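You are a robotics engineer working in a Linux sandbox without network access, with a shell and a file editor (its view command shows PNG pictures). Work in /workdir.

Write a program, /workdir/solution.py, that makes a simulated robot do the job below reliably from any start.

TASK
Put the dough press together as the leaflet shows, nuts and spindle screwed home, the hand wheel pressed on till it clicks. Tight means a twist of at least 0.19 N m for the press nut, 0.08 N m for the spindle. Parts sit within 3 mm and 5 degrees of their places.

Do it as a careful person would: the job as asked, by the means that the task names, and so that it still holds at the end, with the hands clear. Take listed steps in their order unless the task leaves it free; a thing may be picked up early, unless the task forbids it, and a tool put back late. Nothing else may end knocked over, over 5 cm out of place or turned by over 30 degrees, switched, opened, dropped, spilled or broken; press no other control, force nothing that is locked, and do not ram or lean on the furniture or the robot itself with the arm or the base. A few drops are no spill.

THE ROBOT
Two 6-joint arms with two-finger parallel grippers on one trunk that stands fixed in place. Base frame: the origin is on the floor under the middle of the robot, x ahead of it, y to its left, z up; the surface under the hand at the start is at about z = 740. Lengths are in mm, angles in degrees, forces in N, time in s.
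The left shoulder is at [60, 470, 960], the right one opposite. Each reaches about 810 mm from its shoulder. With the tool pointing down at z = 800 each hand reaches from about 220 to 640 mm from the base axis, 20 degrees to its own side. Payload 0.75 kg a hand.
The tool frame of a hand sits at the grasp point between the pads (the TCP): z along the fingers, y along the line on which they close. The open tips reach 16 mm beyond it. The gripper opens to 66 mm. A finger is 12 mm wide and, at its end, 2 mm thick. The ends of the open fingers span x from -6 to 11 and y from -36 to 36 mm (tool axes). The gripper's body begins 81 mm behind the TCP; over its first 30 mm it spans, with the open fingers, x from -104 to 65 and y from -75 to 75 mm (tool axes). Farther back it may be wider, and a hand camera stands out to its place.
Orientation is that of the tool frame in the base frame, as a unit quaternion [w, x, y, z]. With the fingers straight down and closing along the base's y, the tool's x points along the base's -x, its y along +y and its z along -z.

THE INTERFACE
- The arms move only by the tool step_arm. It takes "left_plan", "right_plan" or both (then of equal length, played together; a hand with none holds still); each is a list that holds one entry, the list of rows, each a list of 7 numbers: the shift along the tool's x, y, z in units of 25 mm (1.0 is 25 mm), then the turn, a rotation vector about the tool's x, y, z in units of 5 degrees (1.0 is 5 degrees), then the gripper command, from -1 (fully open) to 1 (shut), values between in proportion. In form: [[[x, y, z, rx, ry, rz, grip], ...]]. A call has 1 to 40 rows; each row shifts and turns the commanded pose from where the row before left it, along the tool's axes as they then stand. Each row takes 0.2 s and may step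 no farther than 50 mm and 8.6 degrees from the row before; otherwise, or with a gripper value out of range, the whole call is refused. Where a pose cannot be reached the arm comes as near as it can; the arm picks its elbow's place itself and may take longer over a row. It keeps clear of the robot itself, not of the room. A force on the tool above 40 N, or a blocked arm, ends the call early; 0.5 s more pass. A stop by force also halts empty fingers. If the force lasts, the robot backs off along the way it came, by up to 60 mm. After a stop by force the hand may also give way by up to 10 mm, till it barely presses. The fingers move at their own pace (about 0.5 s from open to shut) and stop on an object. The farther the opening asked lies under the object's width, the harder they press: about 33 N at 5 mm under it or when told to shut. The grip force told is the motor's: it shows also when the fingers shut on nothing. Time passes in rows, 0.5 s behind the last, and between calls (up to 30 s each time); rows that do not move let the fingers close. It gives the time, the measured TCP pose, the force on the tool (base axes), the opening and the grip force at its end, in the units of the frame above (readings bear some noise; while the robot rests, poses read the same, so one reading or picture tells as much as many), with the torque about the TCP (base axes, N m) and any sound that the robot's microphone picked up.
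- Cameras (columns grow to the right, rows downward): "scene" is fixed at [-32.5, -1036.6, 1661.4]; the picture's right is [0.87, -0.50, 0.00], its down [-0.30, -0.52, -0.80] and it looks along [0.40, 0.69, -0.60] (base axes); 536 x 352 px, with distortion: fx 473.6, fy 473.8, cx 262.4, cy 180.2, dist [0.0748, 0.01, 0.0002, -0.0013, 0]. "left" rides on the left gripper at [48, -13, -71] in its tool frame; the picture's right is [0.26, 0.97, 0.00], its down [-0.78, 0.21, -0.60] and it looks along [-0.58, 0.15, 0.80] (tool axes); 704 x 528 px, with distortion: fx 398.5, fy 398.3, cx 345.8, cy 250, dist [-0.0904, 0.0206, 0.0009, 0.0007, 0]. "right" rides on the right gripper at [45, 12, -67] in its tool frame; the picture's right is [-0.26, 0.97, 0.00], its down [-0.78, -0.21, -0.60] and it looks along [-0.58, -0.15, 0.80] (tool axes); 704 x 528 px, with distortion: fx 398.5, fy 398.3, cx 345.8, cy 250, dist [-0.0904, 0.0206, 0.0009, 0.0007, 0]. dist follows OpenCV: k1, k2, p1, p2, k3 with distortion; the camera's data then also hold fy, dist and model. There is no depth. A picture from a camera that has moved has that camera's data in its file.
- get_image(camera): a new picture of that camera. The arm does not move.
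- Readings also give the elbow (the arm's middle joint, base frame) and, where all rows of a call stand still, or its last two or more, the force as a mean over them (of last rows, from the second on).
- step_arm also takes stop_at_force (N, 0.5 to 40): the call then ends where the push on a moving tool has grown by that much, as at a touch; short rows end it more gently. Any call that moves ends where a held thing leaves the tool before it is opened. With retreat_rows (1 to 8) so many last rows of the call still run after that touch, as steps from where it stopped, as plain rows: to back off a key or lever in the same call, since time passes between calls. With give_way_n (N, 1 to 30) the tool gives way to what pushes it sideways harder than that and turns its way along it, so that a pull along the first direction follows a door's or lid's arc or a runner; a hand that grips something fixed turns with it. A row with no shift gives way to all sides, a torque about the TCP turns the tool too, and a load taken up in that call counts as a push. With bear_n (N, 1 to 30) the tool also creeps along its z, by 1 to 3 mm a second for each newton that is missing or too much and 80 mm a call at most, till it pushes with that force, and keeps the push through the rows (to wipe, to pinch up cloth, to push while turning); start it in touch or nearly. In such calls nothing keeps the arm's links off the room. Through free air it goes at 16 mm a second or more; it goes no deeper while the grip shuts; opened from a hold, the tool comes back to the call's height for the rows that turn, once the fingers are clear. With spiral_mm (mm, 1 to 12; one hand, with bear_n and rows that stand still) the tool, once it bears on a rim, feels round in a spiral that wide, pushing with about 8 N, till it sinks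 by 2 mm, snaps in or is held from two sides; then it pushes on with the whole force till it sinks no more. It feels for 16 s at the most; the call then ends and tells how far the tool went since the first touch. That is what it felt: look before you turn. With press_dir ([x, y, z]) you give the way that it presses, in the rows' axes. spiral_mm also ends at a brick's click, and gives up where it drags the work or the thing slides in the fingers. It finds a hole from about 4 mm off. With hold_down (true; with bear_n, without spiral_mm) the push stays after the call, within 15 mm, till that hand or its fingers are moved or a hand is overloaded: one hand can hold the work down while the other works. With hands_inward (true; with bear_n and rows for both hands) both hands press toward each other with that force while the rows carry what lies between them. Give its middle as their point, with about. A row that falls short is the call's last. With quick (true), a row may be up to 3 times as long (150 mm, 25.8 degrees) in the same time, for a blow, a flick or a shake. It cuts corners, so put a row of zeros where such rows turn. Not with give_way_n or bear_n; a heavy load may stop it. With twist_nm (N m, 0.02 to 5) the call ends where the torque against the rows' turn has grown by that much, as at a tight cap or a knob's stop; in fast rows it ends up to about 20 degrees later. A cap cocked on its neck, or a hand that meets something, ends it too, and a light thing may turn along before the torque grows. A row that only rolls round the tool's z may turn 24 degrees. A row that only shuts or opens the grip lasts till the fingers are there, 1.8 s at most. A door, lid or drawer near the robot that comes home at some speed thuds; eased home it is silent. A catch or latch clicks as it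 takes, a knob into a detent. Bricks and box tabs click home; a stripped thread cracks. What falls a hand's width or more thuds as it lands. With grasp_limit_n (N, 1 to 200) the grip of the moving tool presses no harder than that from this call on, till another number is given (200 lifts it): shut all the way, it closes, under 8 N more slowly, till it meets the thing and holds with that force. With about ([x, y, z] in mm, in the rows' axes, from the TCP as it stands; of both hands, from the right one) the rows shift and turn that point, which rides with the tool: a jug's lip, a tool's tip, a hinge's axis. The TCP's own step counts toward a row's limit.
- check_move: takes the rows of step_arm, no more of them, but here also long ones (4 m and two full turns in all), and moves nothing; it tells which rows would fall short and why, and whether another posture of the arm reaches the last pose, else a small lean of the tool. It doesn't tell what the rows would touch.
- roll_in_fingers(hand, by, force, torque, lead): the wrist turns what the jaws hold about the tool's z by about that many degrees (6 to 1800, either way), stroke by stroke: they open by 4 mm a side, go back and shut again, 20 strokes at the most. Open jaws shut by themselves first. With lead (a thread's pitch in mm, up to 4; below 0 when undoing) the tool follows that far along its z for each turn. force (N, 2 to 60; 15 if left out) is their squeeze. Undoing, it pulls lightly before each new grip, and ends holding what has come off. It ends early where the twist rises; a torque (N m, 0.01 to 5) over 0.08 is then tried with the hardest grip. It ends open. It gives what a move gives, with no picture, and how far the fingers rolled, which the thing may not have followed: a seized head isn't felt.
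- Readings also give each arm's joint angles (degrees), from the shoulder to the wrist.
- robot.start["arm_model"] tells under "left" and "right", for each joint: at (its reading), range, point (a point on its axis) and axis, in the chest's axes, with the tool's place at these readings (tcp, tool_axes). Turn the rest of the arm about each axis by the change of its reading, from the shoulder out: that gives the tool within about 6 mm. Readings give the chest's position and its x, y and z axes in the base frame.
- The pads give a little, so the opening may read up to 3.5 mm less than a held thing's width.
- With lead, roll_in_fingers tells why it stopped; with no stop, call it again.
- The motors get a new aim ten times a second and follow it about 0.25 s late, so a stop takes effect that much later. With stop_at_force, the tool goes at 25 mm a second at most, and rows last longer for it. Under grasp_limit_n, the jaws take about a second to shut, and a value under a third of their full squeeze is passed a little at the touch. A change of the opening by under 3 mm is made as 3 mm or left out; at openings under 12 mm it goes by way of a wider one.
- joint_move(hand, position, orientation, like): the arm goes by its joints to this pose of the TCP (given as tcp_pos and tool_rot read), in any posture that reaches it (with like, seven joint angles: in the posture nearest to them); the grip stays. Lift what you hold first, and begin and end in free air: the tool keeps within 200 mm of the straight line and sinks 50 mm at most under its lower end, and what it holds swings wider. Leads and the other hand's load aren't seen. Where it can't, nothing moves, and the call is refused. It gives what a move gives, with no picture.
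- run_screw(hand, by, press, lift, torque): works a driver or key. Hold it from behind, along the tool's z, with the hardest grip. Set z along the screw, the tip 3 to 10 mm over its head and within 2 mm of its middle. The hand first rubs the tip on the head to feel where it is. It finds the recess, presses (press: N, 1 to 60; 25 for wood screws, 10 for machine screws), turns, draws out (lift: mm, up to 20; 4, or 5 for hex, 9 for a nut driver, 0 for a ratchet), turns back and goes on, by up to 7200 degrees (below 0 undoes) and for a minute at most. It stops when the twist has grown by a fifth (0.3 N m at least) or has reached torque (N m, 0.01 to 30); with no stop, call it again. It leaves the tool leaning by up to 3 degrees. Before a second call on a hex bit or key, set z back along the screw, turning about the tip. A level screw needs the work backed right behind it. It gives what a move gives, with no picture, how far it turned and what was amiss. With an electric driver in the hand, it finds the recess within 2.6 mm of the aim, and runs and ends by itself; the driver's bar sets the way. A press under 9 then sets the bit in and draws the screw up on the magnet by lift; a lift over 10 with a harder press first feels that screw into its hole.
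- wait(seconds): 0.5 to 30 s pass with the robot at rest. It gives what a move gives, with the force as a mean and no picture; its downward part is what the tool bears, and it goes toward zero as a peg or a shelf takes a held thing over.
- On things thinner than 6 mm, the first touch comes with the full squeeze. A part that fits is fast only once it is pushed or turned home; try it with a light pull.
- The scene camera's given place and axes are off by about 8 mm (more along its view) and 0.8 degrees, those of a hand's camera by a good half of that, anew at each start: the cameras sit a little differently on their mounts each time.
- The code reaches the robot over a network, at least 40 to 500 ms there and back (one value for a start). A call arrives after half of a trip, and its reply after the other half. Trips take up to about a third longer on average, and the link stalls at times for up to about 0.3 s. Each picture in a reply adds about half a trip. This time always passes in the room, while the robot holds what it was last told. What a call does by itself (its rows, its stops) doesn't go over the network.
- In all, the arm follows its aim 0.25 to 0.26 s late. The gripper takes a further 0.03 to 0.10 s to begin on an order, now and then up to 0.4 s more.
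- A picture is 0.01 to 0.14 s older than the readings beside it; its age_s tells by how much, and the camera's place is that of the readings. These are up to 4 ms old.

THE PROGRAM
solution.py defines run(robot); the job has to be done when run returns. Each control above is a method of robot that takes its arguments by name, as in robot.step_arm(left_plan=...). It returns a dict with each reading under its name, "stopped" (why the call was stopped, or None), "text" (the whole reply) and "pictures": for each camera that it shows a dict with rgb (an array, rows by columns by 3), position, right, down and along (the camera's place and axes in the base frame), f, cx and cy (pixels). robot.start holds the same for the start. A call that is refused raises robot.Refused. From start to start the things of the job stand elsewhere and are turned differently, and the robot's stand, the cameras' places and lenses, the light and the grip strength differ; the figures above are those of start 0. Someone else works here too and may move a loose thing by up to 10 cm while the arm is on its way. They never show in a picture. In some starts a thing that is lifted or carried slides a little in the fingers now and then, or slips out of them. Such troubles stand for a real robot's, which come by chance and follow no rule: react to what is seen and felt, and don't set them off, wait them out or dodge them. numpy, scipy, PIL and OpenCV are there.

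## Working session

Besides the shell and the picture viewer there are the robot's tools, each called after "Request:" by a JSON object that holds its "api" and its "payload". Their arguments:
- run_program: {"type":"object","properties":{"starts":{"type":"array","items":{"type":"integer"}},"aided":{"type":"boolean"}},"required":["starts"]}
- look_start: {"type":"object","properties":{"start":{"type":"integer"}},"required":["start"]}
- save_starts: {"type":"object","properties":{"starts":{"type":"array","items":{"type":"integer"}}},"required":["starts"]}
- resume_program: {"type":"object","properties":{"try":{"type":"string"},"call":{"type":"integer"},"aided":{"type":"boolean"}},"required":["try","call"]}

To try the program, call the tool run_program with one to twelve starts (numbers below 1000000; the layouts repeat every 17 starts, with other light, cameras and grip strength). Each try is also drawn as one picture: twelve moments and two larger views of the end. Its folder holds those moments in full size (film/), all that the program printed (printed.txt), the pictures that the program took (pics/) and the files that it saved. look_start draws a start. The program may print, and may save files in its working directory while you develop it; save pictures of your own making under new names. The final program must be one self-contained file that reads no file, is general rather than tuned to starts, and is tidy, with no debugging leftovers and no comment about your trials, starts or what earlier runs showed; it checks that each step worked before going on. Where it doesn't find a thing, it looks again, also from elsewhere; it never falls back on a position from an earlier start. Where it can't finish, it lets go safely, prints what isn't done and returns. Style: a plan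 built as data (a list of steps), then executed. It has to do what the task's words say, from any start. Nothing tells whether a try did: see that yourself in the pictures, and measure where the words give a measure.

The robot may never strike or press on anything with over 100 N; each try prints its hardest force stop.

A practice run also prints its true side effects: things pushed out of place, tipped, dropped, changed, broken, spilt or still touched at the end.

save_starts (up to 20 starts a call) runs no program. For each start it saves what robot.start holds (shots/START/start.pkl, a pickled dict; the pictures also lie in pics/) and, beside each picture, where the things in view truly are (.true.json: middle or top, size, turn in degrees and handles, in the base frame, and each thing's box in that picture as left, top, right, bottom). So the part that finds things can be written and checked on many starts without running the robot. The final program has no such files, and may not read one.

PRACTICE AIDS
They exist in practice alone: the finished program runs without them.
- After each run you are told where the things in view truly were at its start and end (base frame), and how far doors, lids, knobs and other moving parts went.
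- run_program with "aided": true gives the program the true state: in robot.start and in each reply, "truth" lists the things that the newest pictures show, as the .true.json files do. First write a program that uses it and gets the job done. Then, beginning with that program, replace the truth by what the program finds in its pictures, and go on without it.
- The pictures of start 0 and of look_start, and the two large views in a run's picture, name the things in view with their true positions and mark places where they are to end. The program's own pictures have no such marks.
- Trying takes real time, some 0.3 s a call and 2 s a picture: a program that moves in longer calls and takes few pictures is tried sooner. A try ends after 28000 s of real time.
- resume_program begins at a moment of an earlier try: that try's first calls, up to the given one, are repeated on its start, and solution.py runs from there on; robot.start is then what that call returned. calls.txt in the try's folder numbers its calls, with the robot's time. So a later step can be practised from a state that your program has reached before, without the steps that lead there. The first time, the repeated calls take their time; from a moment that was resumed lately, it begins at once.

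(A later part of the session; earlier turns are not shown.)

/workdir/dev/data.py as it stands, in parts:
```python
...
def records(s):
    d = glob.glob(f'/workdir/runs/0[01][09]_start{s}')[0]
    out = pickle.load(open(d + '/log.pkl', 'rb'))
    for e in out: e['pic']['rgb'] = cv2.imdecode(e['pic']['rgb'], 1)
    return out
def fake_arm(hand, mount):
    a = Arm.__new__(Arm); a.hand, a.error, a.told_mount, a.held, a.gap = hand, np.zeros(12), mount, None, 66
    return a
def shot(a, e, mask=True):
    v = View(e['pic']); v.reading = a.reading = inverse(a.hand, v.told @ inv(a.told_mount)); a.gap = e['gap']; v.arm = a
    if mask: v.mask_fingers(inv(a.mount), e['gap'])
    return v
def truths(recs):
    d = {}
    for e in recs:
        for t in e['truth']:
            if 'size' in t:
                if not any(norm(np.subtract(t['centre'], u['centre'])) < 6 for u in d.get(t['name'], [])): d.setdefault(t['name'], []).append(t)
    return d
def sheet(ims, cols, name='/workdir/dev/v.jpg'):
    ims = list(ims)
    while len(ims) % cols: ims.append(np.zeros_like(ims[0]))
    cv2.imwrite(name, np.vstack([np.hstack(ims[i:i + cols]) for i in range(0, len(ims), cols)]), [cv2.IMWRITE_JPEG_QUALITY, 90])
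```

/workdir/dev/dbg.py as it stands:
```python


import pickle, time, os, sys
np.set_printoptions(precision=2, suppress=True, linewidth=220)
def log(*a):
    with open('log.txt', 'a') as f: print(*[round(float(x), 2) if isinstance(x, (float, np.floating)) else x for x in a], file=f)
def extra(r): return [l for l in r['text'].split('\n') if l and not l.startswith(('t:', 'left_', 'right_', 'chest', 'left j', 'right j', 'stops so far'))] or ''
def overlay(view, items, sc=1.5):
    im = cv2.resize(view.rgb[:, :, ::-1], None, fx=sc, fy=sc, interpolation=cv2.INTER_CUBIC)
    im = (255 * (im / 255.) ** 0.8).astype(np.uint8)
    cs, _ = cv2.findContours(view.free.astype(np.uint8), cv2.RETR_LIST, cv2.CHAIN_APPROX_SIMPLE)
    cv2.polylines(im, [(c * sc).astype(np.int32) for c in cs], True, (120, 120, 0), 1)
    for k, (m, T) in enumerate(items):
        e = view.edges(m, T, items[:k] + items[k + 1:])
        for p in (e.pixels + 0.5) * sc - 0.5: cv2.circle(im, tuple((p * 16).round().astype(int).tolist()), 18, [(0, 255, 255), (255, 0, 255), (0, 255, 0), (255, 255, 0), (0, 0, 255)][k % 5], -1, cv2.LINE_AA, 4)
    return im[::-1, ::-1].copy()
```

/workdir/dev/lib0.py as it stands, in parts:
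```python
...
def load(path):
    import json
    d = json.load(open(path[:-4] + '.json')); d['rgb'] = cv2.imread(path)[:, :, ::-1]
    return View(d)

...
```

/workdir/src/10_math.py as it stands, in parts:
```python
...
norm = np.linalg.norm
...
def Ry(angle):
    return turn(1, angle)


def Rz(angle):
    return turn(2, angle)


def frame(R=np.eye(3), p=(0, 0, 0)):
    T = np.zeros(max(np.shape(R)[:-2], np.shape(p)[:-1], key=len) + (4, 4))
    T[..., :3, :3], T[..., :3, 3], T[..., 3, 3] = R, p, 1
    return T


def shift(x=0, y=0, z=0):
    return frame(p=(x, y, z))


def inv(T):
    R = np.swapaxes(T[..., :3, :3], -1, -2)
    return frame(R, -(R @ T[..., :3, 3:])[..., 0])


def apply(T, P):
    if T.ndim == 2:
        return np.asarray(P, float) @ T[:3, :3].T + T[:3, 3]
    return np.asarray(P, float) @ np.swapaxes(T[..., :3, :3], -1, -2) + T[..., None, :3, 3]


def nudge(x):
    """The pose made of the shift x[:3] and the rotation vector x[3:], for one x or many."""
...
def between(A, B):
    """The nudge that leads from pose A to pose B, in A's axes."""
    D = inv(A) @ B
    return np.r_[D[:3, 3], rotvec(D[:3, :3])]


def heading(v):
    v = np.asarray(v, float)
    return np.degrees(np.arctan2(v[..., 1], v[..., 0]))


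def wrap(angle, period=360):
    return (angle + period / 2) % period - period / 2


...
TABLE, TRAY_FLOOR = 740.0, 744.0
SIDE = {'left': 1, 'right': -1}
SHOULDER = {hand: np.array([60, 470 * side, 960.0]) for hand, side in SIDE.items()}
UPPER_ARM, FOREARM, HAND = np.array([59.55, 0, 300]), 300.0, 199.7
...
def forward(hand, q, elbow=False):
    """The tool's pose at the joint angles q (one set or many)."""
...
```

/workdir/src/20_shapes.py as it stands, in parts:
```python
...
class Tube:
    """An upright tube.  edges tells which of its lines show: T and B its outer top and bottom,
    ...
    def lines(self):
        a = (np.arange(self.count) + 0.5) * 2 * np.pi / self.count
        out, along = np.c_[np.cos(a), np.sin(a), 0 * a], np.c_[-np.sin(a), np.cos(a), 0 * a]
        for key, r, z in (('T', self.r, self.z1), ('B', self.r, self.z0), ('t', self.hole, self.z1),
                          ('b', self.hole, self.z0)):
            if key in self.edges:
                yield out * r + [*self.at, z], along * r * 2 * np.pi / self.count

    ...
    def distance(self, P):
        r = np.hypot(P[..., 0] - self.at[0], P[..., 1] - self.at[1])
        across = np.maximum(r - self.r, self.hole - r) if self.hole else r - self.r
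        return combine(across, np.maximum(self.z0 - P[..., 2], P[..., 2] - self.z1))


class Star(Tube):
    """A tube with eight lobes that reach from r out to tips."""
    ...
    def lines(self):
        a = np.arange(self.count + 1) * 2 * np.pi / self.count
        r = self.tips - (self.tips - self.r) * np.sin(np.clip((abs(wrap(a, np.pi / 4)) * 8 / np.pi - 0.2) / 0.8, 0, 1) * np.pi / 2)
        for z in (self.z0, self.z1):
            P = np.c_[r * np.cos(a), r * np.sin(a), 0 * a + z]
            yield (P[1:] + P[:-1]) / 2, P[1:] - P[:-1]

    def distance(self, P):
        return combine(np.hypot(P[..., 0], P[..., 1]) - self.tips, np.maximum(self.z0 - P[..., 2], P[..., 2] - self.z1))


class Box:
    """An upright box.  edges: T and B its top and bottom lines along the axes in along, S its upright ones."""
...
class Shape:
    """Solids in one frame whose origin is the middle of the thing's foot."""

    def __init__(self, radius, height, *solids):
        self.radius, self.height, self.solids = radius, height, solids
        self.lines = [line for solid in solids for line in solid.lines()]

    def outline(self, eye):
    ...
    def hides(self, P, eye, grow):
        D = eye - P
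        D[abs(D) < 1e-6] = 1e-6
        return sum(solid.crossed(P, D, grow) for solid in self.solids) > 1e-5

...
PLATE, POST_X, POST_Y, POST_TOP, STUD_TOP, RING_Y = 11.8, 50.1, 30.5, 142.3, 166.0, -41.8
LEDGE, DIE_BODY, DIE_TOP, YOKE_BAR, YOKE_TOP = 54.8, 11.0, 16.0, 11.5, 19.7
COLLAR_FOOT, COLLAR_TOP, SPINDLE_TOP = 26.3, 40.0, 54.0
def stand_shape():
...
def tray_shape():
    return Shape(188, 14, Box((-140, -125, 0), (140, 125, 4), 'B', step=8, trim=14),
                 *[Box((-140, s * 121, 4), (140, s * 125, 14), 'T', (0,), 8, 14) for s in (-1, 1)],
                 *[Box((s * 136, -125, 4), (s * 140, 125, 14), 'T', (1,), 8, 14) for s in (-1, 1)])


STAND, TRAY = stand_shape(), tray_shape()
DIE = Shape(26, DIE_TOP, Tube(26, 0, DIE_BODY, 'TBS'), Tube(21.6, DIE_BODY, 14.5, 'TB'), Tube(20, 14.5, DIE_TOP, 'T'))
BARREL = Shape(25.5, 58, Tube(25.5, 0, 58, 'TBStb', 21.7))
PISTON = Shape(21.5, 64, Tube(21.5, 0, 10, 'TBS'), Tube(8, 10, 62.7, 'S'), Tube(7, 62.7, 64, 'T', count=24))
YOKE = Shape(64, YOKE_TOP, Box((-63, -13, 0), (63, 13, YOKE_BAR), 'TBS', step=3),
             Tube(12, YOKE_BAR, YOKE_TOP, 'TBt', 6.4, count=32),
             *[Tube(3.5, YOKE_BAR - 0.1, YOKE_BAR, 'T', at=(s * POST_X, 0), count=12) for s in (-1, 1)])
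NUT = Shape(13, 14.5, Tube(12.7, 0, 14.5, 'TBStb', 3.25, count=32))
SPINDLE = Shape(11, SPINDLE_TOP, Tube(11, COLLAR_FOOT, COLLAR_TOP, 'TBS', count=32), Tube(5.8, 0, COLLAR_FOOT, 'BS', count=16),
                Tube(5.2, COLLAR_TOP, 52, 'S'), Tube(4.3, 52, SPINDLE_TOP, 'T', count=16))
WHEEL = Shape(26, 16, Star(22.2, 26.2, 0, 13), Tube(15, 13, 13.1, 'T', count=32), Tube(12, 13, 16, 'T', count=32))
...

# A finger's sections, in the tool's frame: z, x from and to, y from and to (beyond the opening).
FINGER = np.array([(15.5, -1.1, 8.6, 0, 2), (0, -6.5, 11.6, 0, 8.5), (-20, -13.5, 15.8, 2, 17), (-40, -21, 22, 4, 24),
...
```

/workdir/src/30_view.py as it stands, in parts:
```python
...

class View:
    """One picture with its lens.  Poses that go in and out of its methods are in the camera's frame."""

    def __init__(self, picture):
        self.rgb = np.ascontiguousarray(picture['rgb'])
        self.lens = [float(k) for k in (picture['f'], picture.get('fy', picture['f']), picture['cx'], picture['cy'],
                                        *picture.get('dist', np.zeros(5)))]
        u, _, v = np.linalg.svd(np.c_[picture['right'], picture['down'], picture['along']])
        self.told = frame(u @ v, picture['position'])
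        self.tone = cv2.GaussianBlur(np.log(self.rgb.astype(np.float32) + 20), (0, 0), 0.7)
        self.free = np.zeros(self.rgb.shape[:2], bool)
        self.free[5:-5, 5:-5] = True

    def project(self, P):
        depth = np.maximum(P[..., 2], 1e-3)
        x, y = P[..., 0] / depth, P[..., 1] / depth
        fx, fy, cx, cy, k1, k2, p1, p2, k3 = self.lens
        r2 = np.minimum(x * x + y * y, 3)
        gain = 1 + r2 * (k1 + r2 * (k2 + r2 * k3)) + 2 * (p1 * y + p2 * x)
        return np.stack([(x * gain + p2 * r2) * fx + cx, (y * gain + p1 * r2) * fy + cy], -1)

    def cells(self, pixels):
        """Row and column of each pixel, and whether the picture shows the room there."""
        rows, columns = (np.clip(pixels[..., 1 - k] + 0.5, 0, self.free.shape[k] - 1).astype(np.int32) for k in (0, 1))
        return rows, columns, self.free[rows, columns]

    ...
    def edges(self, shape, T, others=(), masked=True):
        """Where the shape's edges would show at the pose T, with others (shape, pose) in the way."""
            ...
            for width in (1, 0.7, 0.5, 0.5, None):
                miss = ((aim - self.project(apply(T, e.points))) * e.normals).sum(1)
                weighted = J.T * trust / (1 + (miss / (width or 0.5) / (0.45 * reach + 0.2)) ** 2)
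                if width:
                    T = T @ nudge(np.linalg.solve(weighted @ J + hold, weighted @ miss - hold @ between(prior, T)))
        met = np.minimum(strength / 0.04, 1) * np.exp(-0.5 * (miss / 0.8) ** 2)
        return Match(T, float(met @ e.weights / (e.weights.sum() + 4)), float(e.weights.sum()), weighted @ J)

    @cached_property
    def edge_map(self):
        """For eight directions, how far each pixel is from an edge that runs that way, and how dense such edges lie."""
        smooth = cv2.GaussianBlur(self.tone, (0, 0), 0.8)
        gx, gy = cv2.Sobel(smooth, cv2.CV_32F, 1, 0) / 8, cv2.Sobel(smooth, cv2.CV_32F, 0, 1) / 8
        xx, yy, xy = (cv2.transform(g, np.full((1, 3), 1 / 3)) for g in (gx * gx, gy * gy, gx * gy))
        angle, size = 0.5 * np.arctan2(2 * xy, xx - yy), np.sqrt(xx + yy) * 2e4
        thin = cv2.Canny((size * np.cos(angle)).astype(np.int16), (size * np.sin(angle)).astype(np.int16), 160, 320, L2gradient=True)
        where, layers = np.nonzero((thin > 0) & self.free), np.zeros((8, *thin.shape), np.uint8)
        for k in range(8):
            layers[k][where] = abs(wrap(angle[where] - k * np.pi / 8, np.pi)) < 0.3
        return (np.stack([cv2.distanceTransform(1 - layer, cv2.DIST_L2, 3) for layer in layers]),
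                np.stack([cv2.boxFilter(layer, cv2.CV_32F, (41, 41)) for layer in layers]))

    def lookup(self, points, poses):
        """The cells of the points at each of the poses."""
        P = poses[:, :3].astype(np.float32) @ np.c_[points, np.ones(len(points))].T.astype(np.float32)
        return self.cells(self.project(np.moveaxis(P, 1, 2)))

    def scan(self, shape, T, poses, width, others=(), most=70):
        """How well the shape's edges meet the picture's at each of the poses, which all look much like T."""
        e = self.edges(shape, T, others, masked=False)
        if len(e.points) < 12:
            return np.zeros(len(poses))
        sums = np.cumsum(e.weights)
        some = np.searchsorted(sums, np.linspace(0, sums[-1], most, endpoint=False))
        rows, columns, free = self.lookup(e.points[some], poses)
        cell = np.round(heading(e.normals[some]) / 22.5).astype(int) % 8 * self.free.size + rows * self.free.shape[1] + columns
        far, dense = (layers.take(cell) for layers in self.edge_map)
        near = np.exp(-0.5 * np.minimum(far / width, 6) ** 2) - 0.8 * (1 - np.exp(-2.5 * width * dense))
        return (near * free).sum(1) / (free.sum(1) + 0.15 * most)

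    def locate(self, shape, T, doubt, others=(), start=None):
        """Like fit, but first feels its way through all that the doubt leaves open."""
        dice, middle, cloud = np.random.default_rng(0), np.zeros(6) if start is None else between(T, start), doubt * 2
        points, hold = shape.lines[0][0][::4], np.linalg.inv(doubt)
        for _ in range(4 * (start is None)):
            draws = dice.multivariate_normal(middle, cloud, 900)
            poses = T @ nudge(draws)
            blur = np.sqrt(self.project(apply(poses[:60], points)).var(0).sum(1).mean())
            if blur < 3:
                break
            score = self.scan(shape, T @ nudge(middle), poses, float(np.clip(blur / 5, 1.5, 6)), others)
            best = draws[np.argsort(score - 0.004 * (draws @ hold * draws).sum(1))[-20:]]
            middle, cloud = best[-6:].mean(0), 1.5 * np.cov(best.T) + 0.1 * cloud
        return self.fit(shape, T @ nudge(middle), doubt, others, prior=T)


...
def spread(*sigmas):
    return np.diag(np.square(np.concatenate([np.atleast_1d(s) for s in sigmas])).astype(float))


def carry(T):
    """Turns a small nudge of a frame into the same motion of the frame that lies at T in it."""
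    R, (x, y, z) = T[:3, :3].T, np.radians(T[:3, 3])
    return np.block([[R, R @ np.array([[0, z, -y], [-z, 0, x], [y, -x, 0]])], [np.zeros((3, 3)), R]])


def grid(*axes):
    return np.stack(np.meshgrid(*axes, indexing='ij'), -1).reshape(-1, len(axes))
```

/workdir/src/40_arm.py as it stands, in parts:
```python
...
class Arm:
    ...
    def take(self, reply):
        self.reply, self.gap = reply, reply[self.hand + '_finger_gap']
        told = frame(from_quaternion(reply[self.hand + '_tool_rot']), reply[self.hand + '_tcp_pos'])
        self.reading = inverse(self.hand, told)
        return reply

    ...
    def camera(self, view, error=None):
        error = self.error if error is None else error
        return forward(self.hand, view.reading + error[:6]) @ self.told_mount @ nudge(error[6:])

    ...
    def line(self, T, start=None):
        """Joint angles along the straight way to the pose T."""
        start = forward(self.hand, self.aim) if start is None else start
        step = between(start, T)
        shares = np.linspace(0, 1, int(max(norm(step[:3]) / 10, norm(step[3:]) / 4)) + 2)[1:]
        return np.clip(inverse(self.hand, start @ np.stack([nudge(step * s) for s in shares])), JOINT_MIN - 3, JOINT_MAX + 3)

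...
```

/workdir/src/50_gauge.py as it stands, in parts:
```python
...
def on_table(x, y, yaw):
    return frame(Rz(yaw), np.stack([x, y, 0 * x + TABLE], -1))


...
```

View /workdir/dev/v.jpg

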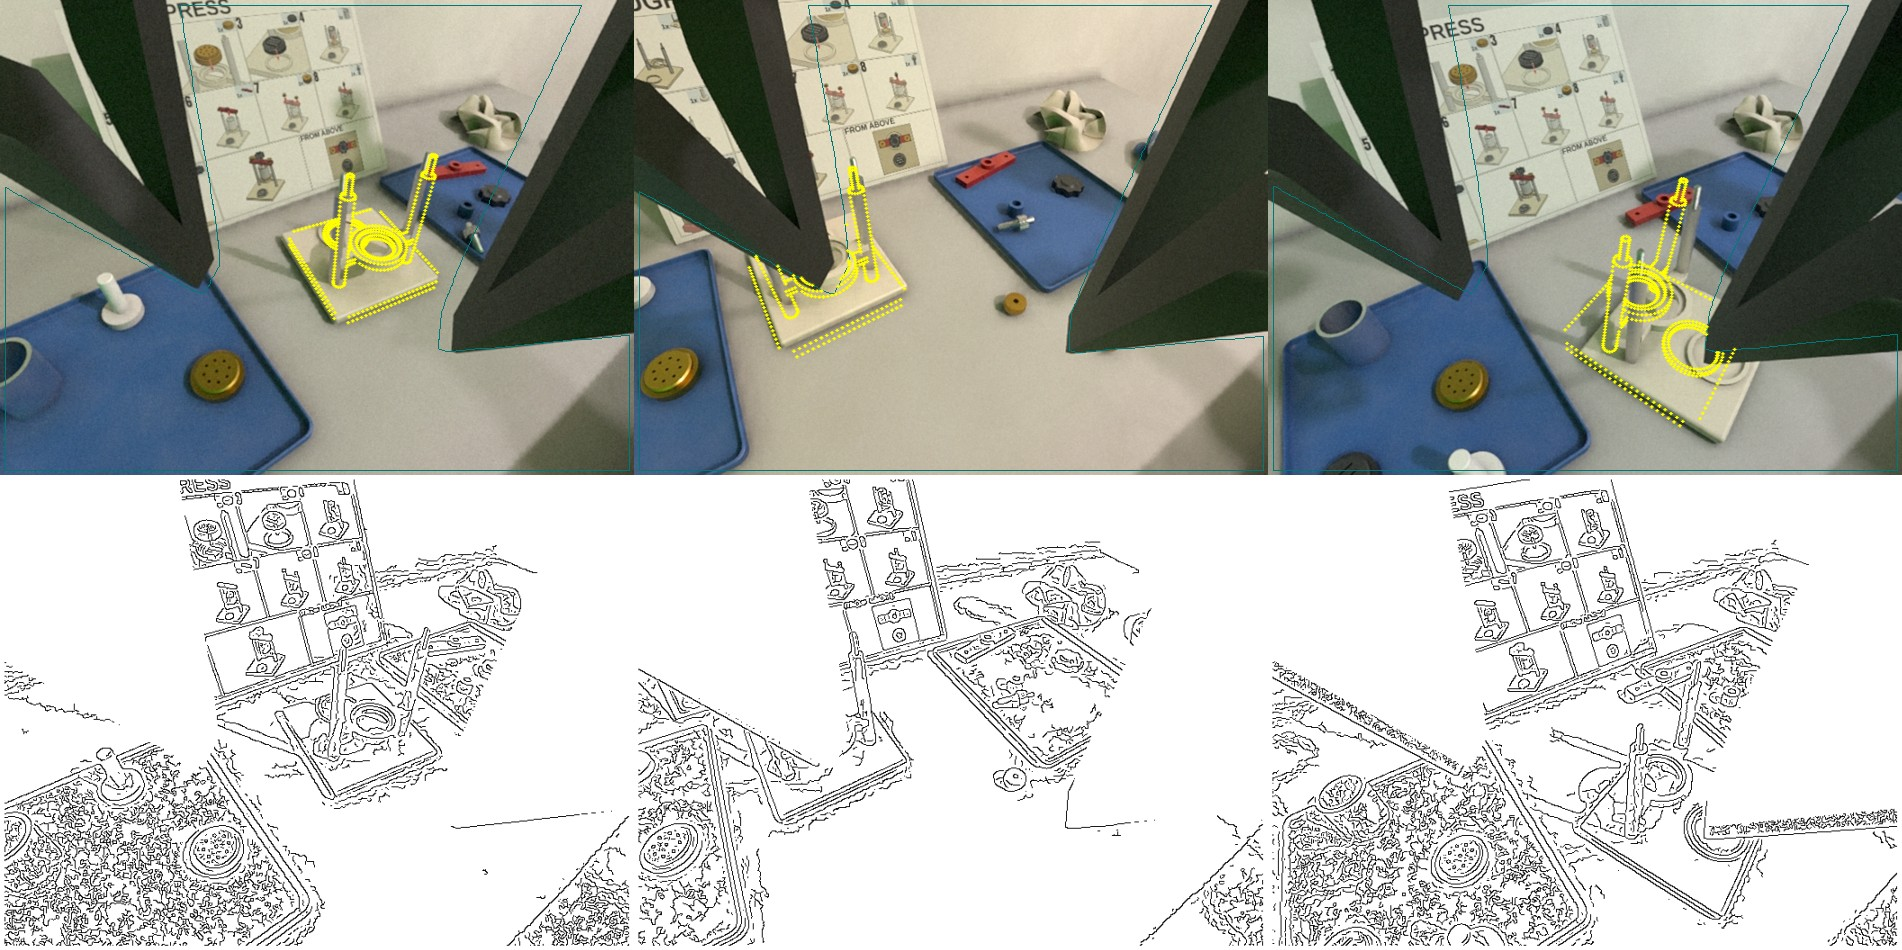

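```bash
cd /workdir/dev; python - <<'EOF'
s=open('../src/30_view.py').read()
a=s.index('        smooth = cv2.GaussianBlur(self.tone'); b=s.index('        where, layers =')
s=s[:a]+'''        smooth = cv2.GaussianBlur(np.log(self.rgb + np.float32(0.6 * self.white)), (0, 0), 1.1)
        gx, gy = cv2.Sobel(smooth, cv2.CV_32F, 1, 0) / 8, cv2.Sobel(smooth, cv2.CV_32F, 0, 1) / 8
        xx, yy, xy = (cv2.transform(g, np.full((1, 3), 1 / 3)) for g in (gx * gx, gy * gy, gx * gy))
        angle, size = 0.5 * np.arctan2(2 * xy, xx - yy), np.sqrt(xx + yy) * 2e4
        least = max(140, 3 * np.median(size[::4, ::4]))
        thin = cv2.Canny((size * np.cos(angle)).astype(np.int16), (size * np.sin(angle)).astype(np.int16), least, 2 * least,
                         L2gradient=True)
'''+s[b:]
s=s.replace("        self.free = np.zeros(","        self.white = max(np.percentile(self.rgb[::4, ::4, 1], 90), 60)\n        self.free = np.zeros(")
open('../src/30_view.py','w').write(s)
EOF
python t2.py | cut -c1-75; cat > t4.py <<'EOF'
from data import *
cal=pickle.load(open('cal.pkl','rb')); rng=np.random.default_rng(0)
SH={'noodle die':DIE,'ribbon die':DIE,'press barrel':BARREL,'piston':PISTON,'yoke':YOKE,'press nut':NUT,'hand wheel':WHEEL,'spindle':SPINDLE,'barrel tray':TRAY,'press stand':STAND}
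F={}
def truepose(t):
    sh=SH[t['name']]; R=Rz(t['yaw'])
    if t['name']=='spindle': R=Rz(t['yaw']+180)@Ry(t['tilt'])
    if 'tray' in t['name']: R=Rz(t['yaw']+90)
    return frame(R,t['centre'])@shift(z=-sh.height/2)
if __name__=='__main__':
  for s in range(17,34):
    r=records(s); tr=truths(r)
    if abs(cal[s][0][:6]).max()==0: continue
    for e in r:
        if e['tag']=='finger': continue
        a=fake_arm(e['hand'],e['mount']); a.error=cal[s][0][:12] if e['hand']=='left' else cal[s][0][12:24]; v=shot(a,e); back=inv(a.camera(v))
        L=np.log(cv2.GaussianBlur(v.rgb,(0,0),1)/v.white+0.06)
        for n,sh in SH.items():
            for t in tr.get(n,[]):
                T=back@truepose(t); P=rng.uniform(-1,1,(3000,3))*[sh.radius,sh.radius,sh.height/2]+[0,0,sh.height/2]; P=P[sh.distance(P)<-1.5][:60]
                if T[2,3]>520: continue
                rows,cols,free=v.cells(v.project(apply(T,P)))
                if free.mean()<0.9: continue
                c=L[rows,cols]; F.setdefault(n,[]).append(np.median(np.c_[c.mean(1),c[:,0]-c[:,1],c[:,:2].mean(1)-c[:,2],c[:,2]-c[:,0]],0))
  for n,f in F.items(): print('%-13s'%n,len(f),*[np.percentile(np.array(f)[:,k],[3,50,97]) for k in range(4)])
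EOF
python t4.py
```

```text
17 fing 0.89 True [0.72, 0.49, 0.31, 0.33, 0.35] 0.71/2 0.73/2 0.66/0 0.74/
18 fing 0.91 True [0.76, 0.32, 0.6, 0.36, 0.31] 0.72/2 0.77/4 0.73/1 0.79/2
19 fing 0.89 True [0.82, 0.61, 0.35, 0.32, 0.32] 0.81/1 0.82/1 0.74/1 0.78/
20 fing 0.9 True [0.84, 0.58, 0.45, 0.35, 0.47] 0.78/0 0.78/0 0.73/0 0.78/0
21 fing 0.91 True [0.73, 0.32, 0.38, 0.27, 0.31] 0.73/1 0.74/1 0.72/0 0.71/
22 fing 0.86 True [0.71, 0.3, 0.31, 0.34, 0.3] 0.69/3 0.66/4 0.67/2 0.70/3 
23 fing 0.9 True [0.79, 0.6, 0.35, 0.36, 0.3] 0.78/4 0.78/1 0.72/0 0.77/1 0
24 fing 0.92 True [0.79, 0.29, 0.27, 0.33, 0.28] 0.77/0 0.75/0 0.67/2 0.73/
25 fing 0.88 True [0.75, 0.24, 0.45, 0.3, 0.23] 0.74/0 0.73/2 0.68/0 0.73/0
26 fing 0.91 True [0.75, 0.33, 0.32, 0.25, 0.31] 0.74/2 0.74/1 0.71/0 0.72/
27 fing 0.91 True [0.72, 0.27, 0.21, 0.29, 0.29] 0.70/3 0.73/1 0.68/1 0.69/
28 fing 0.91 True [0.71, 0.59, 0.28, 0.26, 0.31] 0.74/1 0.71/1 0.64/0 0.68/
29 fing 0.87 True [0.8, 0.26, 0.32, 0.39, 0.25] 0.79/0 0.80/1 0.74/0 0.74/1
30 fing 0.91 True [0.73, 0.31, 0.29, 0.27, 0.29] 0.78/2 0.77/2 0.72/1 0.78/
31 fing 0.85 True [0.74, 0.28, 0.3, 0.4, 0.24] 0.74/0 0.79/2 0.69/0 0.76/1 
32 fing 0.92 True [0.73, 0.27, 0.27, 0.26, 0.31] 0.76/1 0.75/1 0.66/1 0.72/
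33 fing 0.91 True [0.74, 0.33, 0.31, 0.59, 0.25] 0.72/2 0.73/1 0.70/0 0.79/
[0.98 0.19 0.22 2.66 1.23 2.23 2.86 2.54 4.24 0.25 0.23 0.24]
[0.17 0.26 0.45 0.21 0.32 0.41 0.35 0.28 0.3  0.16 0.19 0.12 0.18 0.25 0.42
piston        94 [-0.42 -0.04  0.14] [-0.09 -0.01  0.06] [-0.01  0.08  0.17] [-0.18 -0.08  0.04]
noodle die    112 [-1.45 -1.23 -0.85] [-0.33  0.1   0.29] [1.06 1.29 1.56] [-1.53 -1.32 -1.09]
ribbon die    72 [-1.56 -1.31 -1.09] [-0.18 -0.08  0.  ] [-0.08  0.05  0.12] [-0.11  0.    0.14]
press barrel  45 [-1.04 -0.85 -0.65] [-0.32 -0.22 -0.04] [-0.53 -0.39  0.01] [0.01 0.49 0.7 ]
barrel tray   20 [-0.97 -0.82 -0.74] [-0.48 -0.4  -0.32] [-0.67 -0.58 -0.49] [0.65 0.77 0.91]
press nut     185 [-1.41 -0.94 -0.36] [-0.1  0.2  0.3] [0.11 1.07 1.29] [-1.38 -1.19 -0.11]
press stand   194 [-0.38 -0.1   0.1 ] [-0.05  0.02  0.08] [0.11 0.2  0.31] [-0.35 -0.22 -0.1 ]
spindle       79 [-1.16 -0.75 -0.33] [-0.34 -0.18 -0.03] [-0.52  0.02  0.16] [-0.14  0.05  0.67]
yoke          31 [-1.38 -1.05 -0.77] [0.73 0.88 1.03] [0.38 0.57 0.7 ] [-1.21 -1.02 -0.78]
hand wheel    55 [-1.41 -1.19 -0.98] [-0.14 -0.06  0.03] [-0.07  0.03  0.13] [-0.15 -0.01  0.11]
```

View /workdir/dev/d_spindle.jpg

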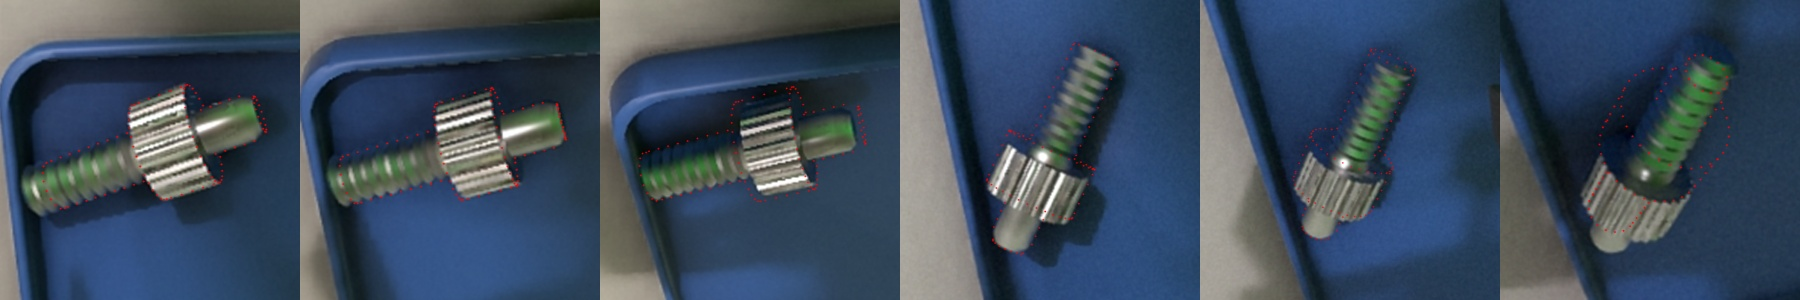

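```bash
cd /workdir/dev; python - <<'EOF'
s=open('../src/30_view.py').read()
a=s.index('    def scan(self'); b=s.index('    def locate(self')
s=s[:a]+'''    @cached_property
    def paints(self):
        """How much each pixel looks like each of the things' finishes."""
        r, g, b = cv2.split(np.log(cv2.GaussianBlur(self.rgb.astype(np.float32), (0, 0), 0.8) / np.float32(self.white) + 0.06))
        light, red, yellow, blue = (r + g + b) / 3, r - g, (r + g) / 2 - b, b - r
        grain = cv2.dilate(light, np.ones((5, 5))) - cv2.erode(light, np.ones((5, 5)))
        return {'gold': ramp(yellow, 0.45, 0.75) * ramp(red, 0.65, 0.45), 'red': ramp(red, 0.35, 0.6), 'blue': ramp(blue, 0.3, 0.55),
                'black': ramp(light, -0.6, -0.9) * ramp(abs(blue), 0.45, 0.25),
                'white': ramp(light, -0.8, -0.45) * ramp(abs(yellow), 0.45, 0.3),
                'steel': ramp(blue, 0.6, 0.3) * ramp(red, 0.3, 0.1) * np.maximum(ramp(light, -0.3, -0.55), ramp(grain, 0.15, 0.35))}

    def painted(self, shape, T, poses, others=()):
        """At each of the poses, the share of the shape that has its finish, and the share of its surroundings."""
        eye, shares = inv(T)[:3, 3], []
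        around = shape.shell[~shape.hides(shape.shell * 1.5 - eye / 2, eye, 1)]
        for points in (shape.core, around):
            for other, pose in others:
                points = points[~other.hides(apply(inv(pose) @ T, points), inv(pose)[:3, 3], 0)]
            rows, columns, free = self.lookup(points[:70], poses)
            shares.append((self.paints[shape.finish][rows, columns] * free).sum(1) / (free.sum(1) + 3))
        return shares

    def scan(self, shape, T, poses, width, others=(), most=70):
        """How well the shape meets the picture at each of the poses, which all look much like T."""
        e = self.edges(shape, T, others, masked=False)
        if len(e.points) < 12:
            return np.zeros(len(poses))
        sums = np.cumsum(e.weights)
        some = np.searchsorted(sums, np.linspace(0, sums[-1], most, endpoint=False))
        rows, columns, free = self.lookup(e.points[some], poses)
        cell = np.round(heading(e.normals[some]) / 22.5).astype(int) % 8 * self.free.size + rows * self.free.shape[1] + columns
        far, dense = (layers.take(cell) for layers in self.edge_map)
        near = np.exp(-0.5 * np.minimum(far / width, 6) ** 2) - 0.8 * (1 - np.exp(-2.5 * width * dense))
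        score = (near * free).sum(1) / (free.sum(1) + 0.15 * most)
        if shape.finish:
            inside, outside = self.painted(shape, T, poses, others)
            score += inside - 0.7 * outside
        return score

'''+s[b:]
s=s.replace('''class View:
''','''def ramp(x, zero, one):
    return np.clip((x - zero) / (one - zero), 0, 1)


class View:
''')
open('../src/30_view.py','w').write(s)
s=open('../src/20_shapes.py').read()
s=s.replace('''    def __init__(self, radius, height, *solids):
        self.radius, self.height, self.solids = radius, height, solids
        self.lines = [line for solid in solids for line in solid.lines()]
''','''    def __init__(self, radius, height, *solids, finish=None, period=0, rests=(0,)):
        """period: the turn after which it looks the same (0 if round); rests: the tilts at which it can lie."""
        self.radius, self.height, self.solids = radius, height, solids
        self.finish, self.period, self.rests = finish, period, rests
        self.lines = [line for solid in solids for line in solid.lines()]
        self.rim = np.vstack([line[0] for line in self.lines])

    @cached_property
    def cloud(self):
        P = np.random.default_rng(0).uniform(-1, 1, (30000, 3)) * (np.ptp(self.rim, axis=0) / 2 + 6) + (0, 0, self.height / 2)
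        return P, self.distance(P)

    @cached_property
    def core(self):
        return self.cloud[0][self.cloud[1] < -0.7][:70]

    @cached_property
    def shell(self):
        return self.cloud[0][abs(self.cloud[1] - 3) < 0.8][:300]

    def resting(self, tilt, yaw, spots, floor):
        """Its pose when it lies on the floor with its middle over each of the spots."""
        T = frame(Rz(yaw) @ Ry(tilt)) @ shift(z=-self.height / 2)
        spots = np.asarray(spots, float)
        return frame(p=np.concatenate([spots, 0 * spots[..., :1] + floor - apply(T, self.rim)[:, 2].min()], -1)) @ T
''')
a=s.index("STAND, TRAY = "); b=s.index("# A finger's sections")
s=s[:a]+'''def die_shape(finish):
    return Shape(26, DIE_TOP, Tube(26, 0, DIE_BODY, 'TBS'), Tube(21.6, DIE_BODY, 14.5, 'TB'), Tube(20, 14.5, DIE_TOP, 'T'),
                 finish=finish, rests=(0, 180))


STAND, TRAY, NOODLE_DIE, RIBBON_DIE = stand_shape(), tray_shape(), die_shape('gold'), die_shape('black')
BARREL = Shape(25.5, 58, Tube(25.5, 0, 58, 'TBStb', 21.7), rests=(0, 90))
PISTON = Shape(21.5, 64, Tube(21.5, 0, 10, 'TBS'), Tube(8, 10, 62.7, 'S'), Tube(7, 62.7, 64, 'T', count=24),
               finish='white', rests=(0, 104))
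YOKE = Shape(64, YOKE_TOP, Box((-63, -13, 0), (63, 13, YOKE_BAR), 'TBS', step=3), Tube(12, YOKE_BAR, YOKE_TOP, 'TBt', 6.4, count=32),
             *[Tube(3.5, YOKE_BAR - 0.1, YOKE_BAR, 'T', at=(s * POST_X, 0), count=12) for s in (-1, 1)], finish='red', period=180)
NUT = Shape(13, 14.5, Tube(12.7, 0, 14.5, 'TBStb', 3.25, count=32), finish='gold', rests=(0, 90))
SPINDLE = Shape(11, SPINDLE_TOP, Tube(11, COLLAR_FOOT, COLLAR_TOP, 'TBS', count=32), Tube(5.8, 0, COLLAR_FOOT, 'BS', count=16),
                Tube(5.2, COLLAR_TOP, 52, 'S'), Tube(4.3, 52, SPINDLE_TOP, 'T', count=16), finish='steel', rests=(80, 0))
WHEEL = Shape(26, 16, Star(22.2, 26.2, 0, 13), Tube(15, 13, 13.1, 'T', count=32), Tube(12, 13, 16, 'T', count=32),
              finish='black', period=45, rests=(0, 180))
SOCKET = Shape(13, 20, Tube(12, 0, 20, 'TBSt', 6.6, count=32))

'''+s[b:]
s=s.replace("(1,), 8, 14) for s in (-1, 1)])","(1,), 8, 14) for s in (-1, 1)],\n                 finish='blue', period=180)")
open('../src/20_shapes.py','w').write(s)
EOF
cat > ../src/55_things.py <<'EOF'


# ---------------------------------------------------------------- finding things

Sighting = namedtuple('Sighting', 'pose quality paint seen')


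def sight(view, shape, T, sigma, others=(), floor_sigma=2.5):
    """Measures a thing that lies about at the pose T; others (shape, pose) may hide it.  Poses are in the base frame."""
    camera = view.arm.camera(view)
    back, into = inv(camera), carry(frame(T[:3, :3]) @ shift(z=-shape.height / 2))
    doubt = into @ spread(sigma, sigma, floor_sigma, 0.5, 0.5, min(1.5 * sigma, 500 / shape.radius)) @ into.T
    others = [(other, back @ pose) for other, pose in others]
    match = view.locate(shape, back @ T, doubt, others)
    paint = view.painted(shape, match.pose, match.pose[None], others)[0][0] if shape.finish else 1
    return Sighting(camera @ match.pose, match.quality, paint, match.seen)


def search(view, shape, tilt, spots, others=(), count=3):
    """The likeliest poses of a thing that lies at this tilt over one of the spots."""
    back, floor = inv(view.arm.camera(view)), (TABLE + TRAY_FLOOR) / 2
    P = apply(back, np.c_[spots, np.full(len(spots), shape.resting(tilt, 0, (0, 0), floor)[2, 3] + shape.height / 2 * np.cos(np.radians(tilt)))])
    rows, columns, free = view.cells(view.project(P))
    free &= (P[:, 2] > 60) & (P[:, 2] < 620) & (cv2.blur(view.edge_map[1].sum(0), (21, 21))[rows, columns] > 0.01)
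    if shape.finish:
        free &= cv2.blur(view.paints[shape.finish], (9, 9))[rows, columns] > 0.35
    spots, depths, period = spots[free], P[free, 2], 360 if tilt % 180 else shape.period
    yaws = np.arange(0, period, min(15, 400 / shape.radius)) if period else [0]
    patch, poses, scores = (spots // 90) @ (1, 100), [], []
    for inside in (patch == k for k in np.unique(patch)):
        width = float(np.clip(900 / depths[inside].mean(), 2, 6))
        for yaw in yaws:
            poses.append(shape.resting(tilt, yaw, spots[inside], floor))
            scores.append(view.scan(shape, back @ poses[-1][inside.sum() // 2], back @ poses[-1], width, most=50))
    if not poses:
        return []
    poses, scores, found = np.concatenate(poses), np.concatenate(scores), []
    middles = apply(poses, [(0, 0, shape.height / 2)])[:, 0]
    while len(found) < count and scores.max() > 0.2:
        best = scores.argmax()
        found.append(sight(view, shape, poses[best], 3, others))
        log('     candidate', scores[best], middles[best], found[-1][1:])  #dbg
        scores[norm(middles - middles[best], axis=1) < 15] = 0
    return found
EOF
cat > t5.py <<'EOF'
from data import *
import time
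cal=pickle.load(open('cal.pkl','rb'))
SH={'noodle die':NOODLE_DIE,'ribbon die':RIBBON_DIE,'press barrel':BARREL,'piston':PISTON,'yoke':YOKE,'press nut':NUT,'hand wheel':WHEEL,'spindle':SPINDLE}
LOG=[]; search.__globals__['log']=lambda *a: LOG.append(a)
R={n:[] for n in SH}; TT={n:0 for n in SH}; ims=[]
for s in range(17,34):
    r=records(s); tr=truths(r)
    for e in r:
        if e['tag']!='survey': continue
        h=e['hand']; a=fake_arm(h,e['mount']); a.error=cal[s][0][:12] if h=='left' else cal[s][0][12:24]; v=shot(a,e); back=inv(a.camera(v))
        spots=grid(np.arange(220,720,4.),SIDE[h]*np.arange(-60,560,4.))
        for n,sh in SH.items():
            if (h=='left')!=(n in list(SH)[:4]): continue
            t0=time.time(); LOG.clear(); f=search(v,sh,sh.rests[0],spots); TT[n]+=time.time()-t0
            vis=[t for t in tr[n] if v.cells(v.project(apply(back,t['centre']+sh.rim-[0,0,sh.height/2])))[2].mean()>0.8 and apply(back,t['centre'])[2]<560]
            hit=0
            for x,l in zip(f,LOG):
                c=apply(x.pose,(0,0,sh.height/2)); t=min(tr[n],key=lambda t:norm(c-t['centre'])); d=norm(c-t['centre'])
                dy=wrap(heading(x.pose[:2,2])-t['yaw']-180) if n=='spindle' else wrap(heading(x.pose[:2,0])-t['yaw'],sh.period or 1e-9)
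                R[n].append((d<16,x.quality,x.paint,x.seen,l[1],d,dy,s,t in vis)); hit+=d<16
            if hit<len(vis): print('missed',s,n)
for n,v in R.items():
    v=np.array(v,float); ok=v[:,0]>0; good=ok&(v[:,8]>0)
    print(n,'t',round(TT[n]/68,2),'true',good.sum(),'q',np.percentile(v[good,1],[0,10,50]),'paint',np.percentile(v[good,2],[0,10,50]),'seen',v[good,3].min().round(),'scan',np.percentile(v[good,4],[0,10,50]),'d',np.percentile(v[good,5],[50,100]),'yaw',np.percentile(v[good,6],[0,10,50,90,100]))
    f=v[~ok]; f=f[np.argsort(-f[:,1]*f[:,2])][:4]; print('   false',[x[[1,2,3,4,5,7]].round(2).tolist() for x in f])
EOF
python t5.py
```

```text
missed 31 ribbon die
missed 31 yoke
missed 31 hand wheel
missed 31 hand wheel
noodle die t 0.39 true 142 q [0.46 0.6  0.66] paint [0.86 0.89 0.91] seen 109.0 scan [0.39 0.46 0.59] d [ 4.92 13.64] yaw [-0. -0.  0.  0.  0.]
   false [[0.4, 0.68, 85.82, 0.52, 27.2, 30.0], [0.31, 0.53, 73.97, 0.47, 20.03, 17.0], [0.21, 0.38, 101.15, 0.6, 429.83, 29.0], [0.19, 0.38, 118.83, 0.54, 359.26, 29.0]]
ribbon die t 0.25 true 101 q [0.37 0.59 0.69] paint [0.87 0.9  0.93] seen 109.0 scan [0.42 0.51 0.68] d [ 4.84 14.21] yaw [-0. -0. -0.  0.  0.]
   false [[0.76, 0.93, 164.25, 1.55, 16.1, 31.0], [0.71, 0.89, 82.03, 1.46, 16.29, 31.0], [0.67, 0.94, 126.98, 0.58, 16.05, 31.0], [0.51, 0.94, 161.06, 0.53, 21.79, 31.0]]
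press barrel t 0.24 true 33 q [0.63 0.69 0.78] paint [1. 1. 1.] seen 83.0 scan [0.44 0.51 0.58] d [ 4.14 13.92] yaw [-0. -0.  0.  0.  0.]
   false [[0.58, 1.0, 104.43, 0.42, 131.07, 31.0], [0.56, 1.0, 91.97, 0.44, 255.17, 18.0], [0.55, 1.0, 91.62, 0.47, 124.38, 20.0], [0.55, 1.0, 94.07, 0.44, 136.95, 20.0]]
piston t 0.32 true 66 q [0.37 0.58 0.69] paint [0.85 0.91 0.95] seen 54.0 scan [0.64 0.7  1.28] d [ 5.69 15.44] yaw [-0. -0. -0.  0.  0.]
   false [[0.6, 0.94, 55.44, 0.82, 16.54, 23.0], [0.5, 0.96, 73.91, 0.74, 16.19, 28.0], [0.5, 0.94, 29.58, 0.67, 158.25, 23.0], [0.47, 0.95, 61.31, 0.6, 248.45, 21.0]]
yoke t 0.55 true 58 q [0.48 0.58 0.84] paint [0.76 0.85 0.95] seen 80.0 scan [0.93 0.98 1.4 ] d [ 8.13 15.59] yaw [-0.93 -0.7   0.19  0.73  0.98]
   false [[0.86, 0.96, 136.23, 1.08, 16.85, 31.0], [0.86, 0.96, 135.74, 1.39, 18.09, 31.0], [0.85, 0.96, 110.43, 1.46, 18.25, 25.0], [0.86, 0.93, 69.67, 1.34, 18.48, 31.0]]
press nut t 0.11 true 101 q [0.14 0.58 0.65] paint [0.45 0.82 0.89] seen 26.0 scan [0.2  0.28 1.49] d [ 4.91 15.19] yaw [-0. -0.  0.  0.  0.]
   false [[0.69, 0.92, 41.4, 0.36, 16.65, 31.0], [0.44, 0.82, 33.4, 0.51, 308.59, 18.0], [0.41, 0.82, 32.41, 0.46, 308.12, 18.0], [0.33, 0.75, 34.24, 0.49, 309.71, 18.0]]
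hand wheel t 0.26 true 95 q [0.25 0.56 0.79] paint [0.66 0.77 0.82] seen 87.0 scan [0.45 0.53 0.65] d [ 7.06 15.88] yaw [-22.06  14.54  17.82  19.    21.35]
   false [[0.82, 0.83, 107.52, 1.27, 17.29, 31.0], [0.76, 0.88, 86.71, 0.53, 20.42, 25.0], [0.82, 0.82, 107.57, 0.6, 17.1, 31.0], [0.82, 0.81, 118.77, 0.55, 17.98, 31.0]]
spindle t 1.87 true 43 q [0.43 0.46 0.56] paint [0.67 0.77 0.87] seen 28.0 scan [0.78 1.05 1.2 ] d [ 6.6  15.86] yaw [-72.9  -58.81   0.68   5.46  23.15]
   false [[0.59, 0.84, 45.78, 0.92, 391.3, 32.0], [0.52, 0.92, 33.33, 0.95, 259.66, 22.0], [0.52, 0.91, 34.4, 0.83, 404.93, 27.0], [0.5, 0.92, 34.47, 0.91, 188.52, 17.0]]
```

```bash
cd /workdir/dev; cat > t6.py <<'EOF'
from data import *
cal=pickle.load(open('cal.pkl','rb'))
SH={'noodle die':NOODLE_DIE,'ribbon die':RIBBON_DIE,'press barrel':BARREL,'piston':PISTON,'yoke':YOKE,'press nut':NUT,'hand wheel':WHEEL}
OBS={}; ims=[]
for s in range(17,34):
    r=records(s); tr=truths(r)
    for e in r:
        if e['tag']=='finger': continue
        h=e['hand']; a=fake_arm(h,e['mount']); a.error=cal[s][0][:12] if h=='left' else cal[s][0][12:24]; v=shot(a,e); back=inv(a.camera(v)); O=[]
        m=v.locate(STAND,back@on_table(*cal[s][0][24:]),spread([5]*3,[2]*3)); st=tr['press stand'][0]
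        if m.quality>0.6 and m.seen>150: O.append(('stand',on_table(*st['centre'][:2],st['yaw']),m.pose,m.information))
        for n,sh in SH.items():
            for t in tr[n]:
                T=frame(Rz(t['yaw']+18*(n=='hand wheel')),t['centre'])@shift(z=-sh.height/2)
                if v.cells(v.project(apply(back@T,sh.rim)))[2].mean()<0.9 or (back@T)[2,3]>480: continue
                x=sight(v,sh,T,8,floor_sigma=5)
                if x.quality>0.6 and x.paint>0.6:
                    O.append((n,T,back@x.pose,None))
                    if n=='hand wheel' and len(ims)<4:
                        im=overlay(v,[(sh,back@x.pose)],5); c=(np.array([704,528])-v.project((back@x.pose)[:3,3]))*5; ims.append(cv2.getRectSubPix(im,(400,400),tuple(c)))
        OBS.setdefault((s,h),[]).append((v.reading,e['mount'],a.error.copy(),O))
pickle.dump(OBS,open('obs.pkl','wb')); sheet(ims,4)
EOF
python t6.py; cat > t7.py <<'EOF'
from data import *
from scipy.optimize import least_squares
import sys
OBS=pickle.load(open('obs.pkl','rb'))
def torques(h,q):
    T,e=forward(h,q,True); w=T[:3,3]-T[:3,2]*HAND; s=-SIDE[h]; A=Rz(s*q[0]); B=A@Ry(q[1]+q[2]); B2=B@Rz(s*q[3]); o=SHOULDER[h]
    ms=[(0.8,o+(e-o)*0.7),(0.85,e+B[:,2]*170),(0.9,w+T[:3,2]*70)]
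    tq=lambda ax,o,ms: sum(m*9.81*np.cross((p-o)/1000,[0,0,-1])@ax for m,p in ms)
    return np.array([0,tq(A[:,1],o,ms),tq(A[:,1],e,ms[1:]),tq(s*B[:,2],w,ms[2:]),tq(B2[:,1],w,ms[2:]),0])
for mode in sys.argv[1:]:
    X=[];RS=[];RP=[]
    for (s,h),V in OBS.items():
        G=[torques(h,v[0]) for v in V]; e0=V[0][2]
        def res(x,raw=False):
            rs=[];rp=[]
            for (q,mt,_,O),g in zip(V,G):
                C=forward(h,q+x[:6]+x[15:21]*g*('g' in mode))
                if 'b' in mode: C=frame(p=SHOULDER[h])@nudge(np.r_[x[21:26],0])@frame(p=-SHOULDER[h])@C
                if 't' in mode: C=C@shift(*x[26:29])
                C=C@mt@nudge(x[6:12])
                for n,W,T,_ in O:
                    if n=='stand': rs.append(between(W@nudge(np.r_[x[12:14],0,0,0,x[14]])@shift(z=60),C@T@shift(z=60)))
                    else: d=(inv(C)@W)[:3,3]; rp.append((T[:2,3]/T[2,3]-d[:2]/d[2])*d[2])
            rs,rp=np.array(rs),np.array(rp).reshape(-1,2)
            if raw: return rs,rp
            return np.r_[(rs/[.5,.5,.5,.2,.2,.2]).ravel(),rp.ravel()/0.8,x[:6]/5,(x[6:12]-e0[6:])/[.35,.3,.3,.16,.19,.12],x[12:15]/.3,x[15:21]/1,x[21:26]/[5,5,5,1,1],x[26:29]/5]
        x=least_squares(res,np.r_[e0,np.zeros(17)],loss='soft_l1',max_nfev=8).x; rs,rp=res(x,True); X.append(x); RS.append(rs); RP.append(rp)
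    X=np.array(X); print(mode,'stand',np.median(abs(np.vstack(RS)),0),'parts',np.median(abs(np.vstack(RP)),0),np.percentile(abs(np.vstack(RP)),90,0))
    print('  mean',X.mean(0)[np.r_[:6,15:29]]); print('  std ',X.std(0)[np.r_[:6,15:29]])
EOF
python t7.py - g b t
```

```text
- stand [0.35 0.36 0.54 0.15 0.12 0.06] parts [0.71 0.43] [2.13 1.29]
  mean [ 0.15 -0.11  0.11 -0.25 -0.39 -0.14  0.    0.    0.    0.    0.    0.    0.    0.    0.    0.    0.    0.    0.    0.  ]
  std  [0.9  0.43 0.45 2.59 1.13 2.29 0.   0.   0.   0.   0.   0.   0.   0.   0.   0.   0.   0.   0.   0.  ]
g stand [0.4  0.33 0.45 0.15 0.12 0.06] parts [0.78 0.44] [2.28 1.31]
  mean [ 0.14 -0.09  0.03 -0.25 -0.39 -0.14  0.    0.    0.02 -0.03 -0.08  0.    0.    0.    0.    0.    0.    0.    0.    0.  ]
  std  [0.91 0.61 0.46 2.6  1.2  2.24 0.   0.03 0.18 0.19 0.14 0.   0.   0.   0.   0.   0.   0.   0.   0.  ]
b stand [0.34 0.32 0.44 0.1  0.1  0.06] parts [0.54 0.37] [1.69 1.11]
  mean [ 0.08 -0.17  0.03 -0.27 -0.38 -0.17  0.   -0.    0.   -0.    0.    0.   -0.83 -0.08  0.15  0.01  0.11  0.    0.    0.  ]
  std  [0.83 0.5  0.36 2.61 1.12 2.27 0.   0.   0.   0.   0.   0.   2.11 1.33 0.98 0.21 0.31 0.   0.   0.  ]
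t stand [0.34 0.32 0.52 0.12 0.12 0.06] parts [0.65 0.42] [2.12 1.21]
  mean [ 0.15 -0.12  0.07 -0.25 -0.34 -0.13 -0.    0.    0.   -0.   -0.   -0.    0.    0.   -0.    0.   -0.    0.3  -0.05  0.51]
  std  [0.9  0.38 0.4  2.58 1.11 2.29 0.   0.   0.   0.   0.   0.   0.   0.   0.   0.   0.   1.04 0.8  0.65]
```

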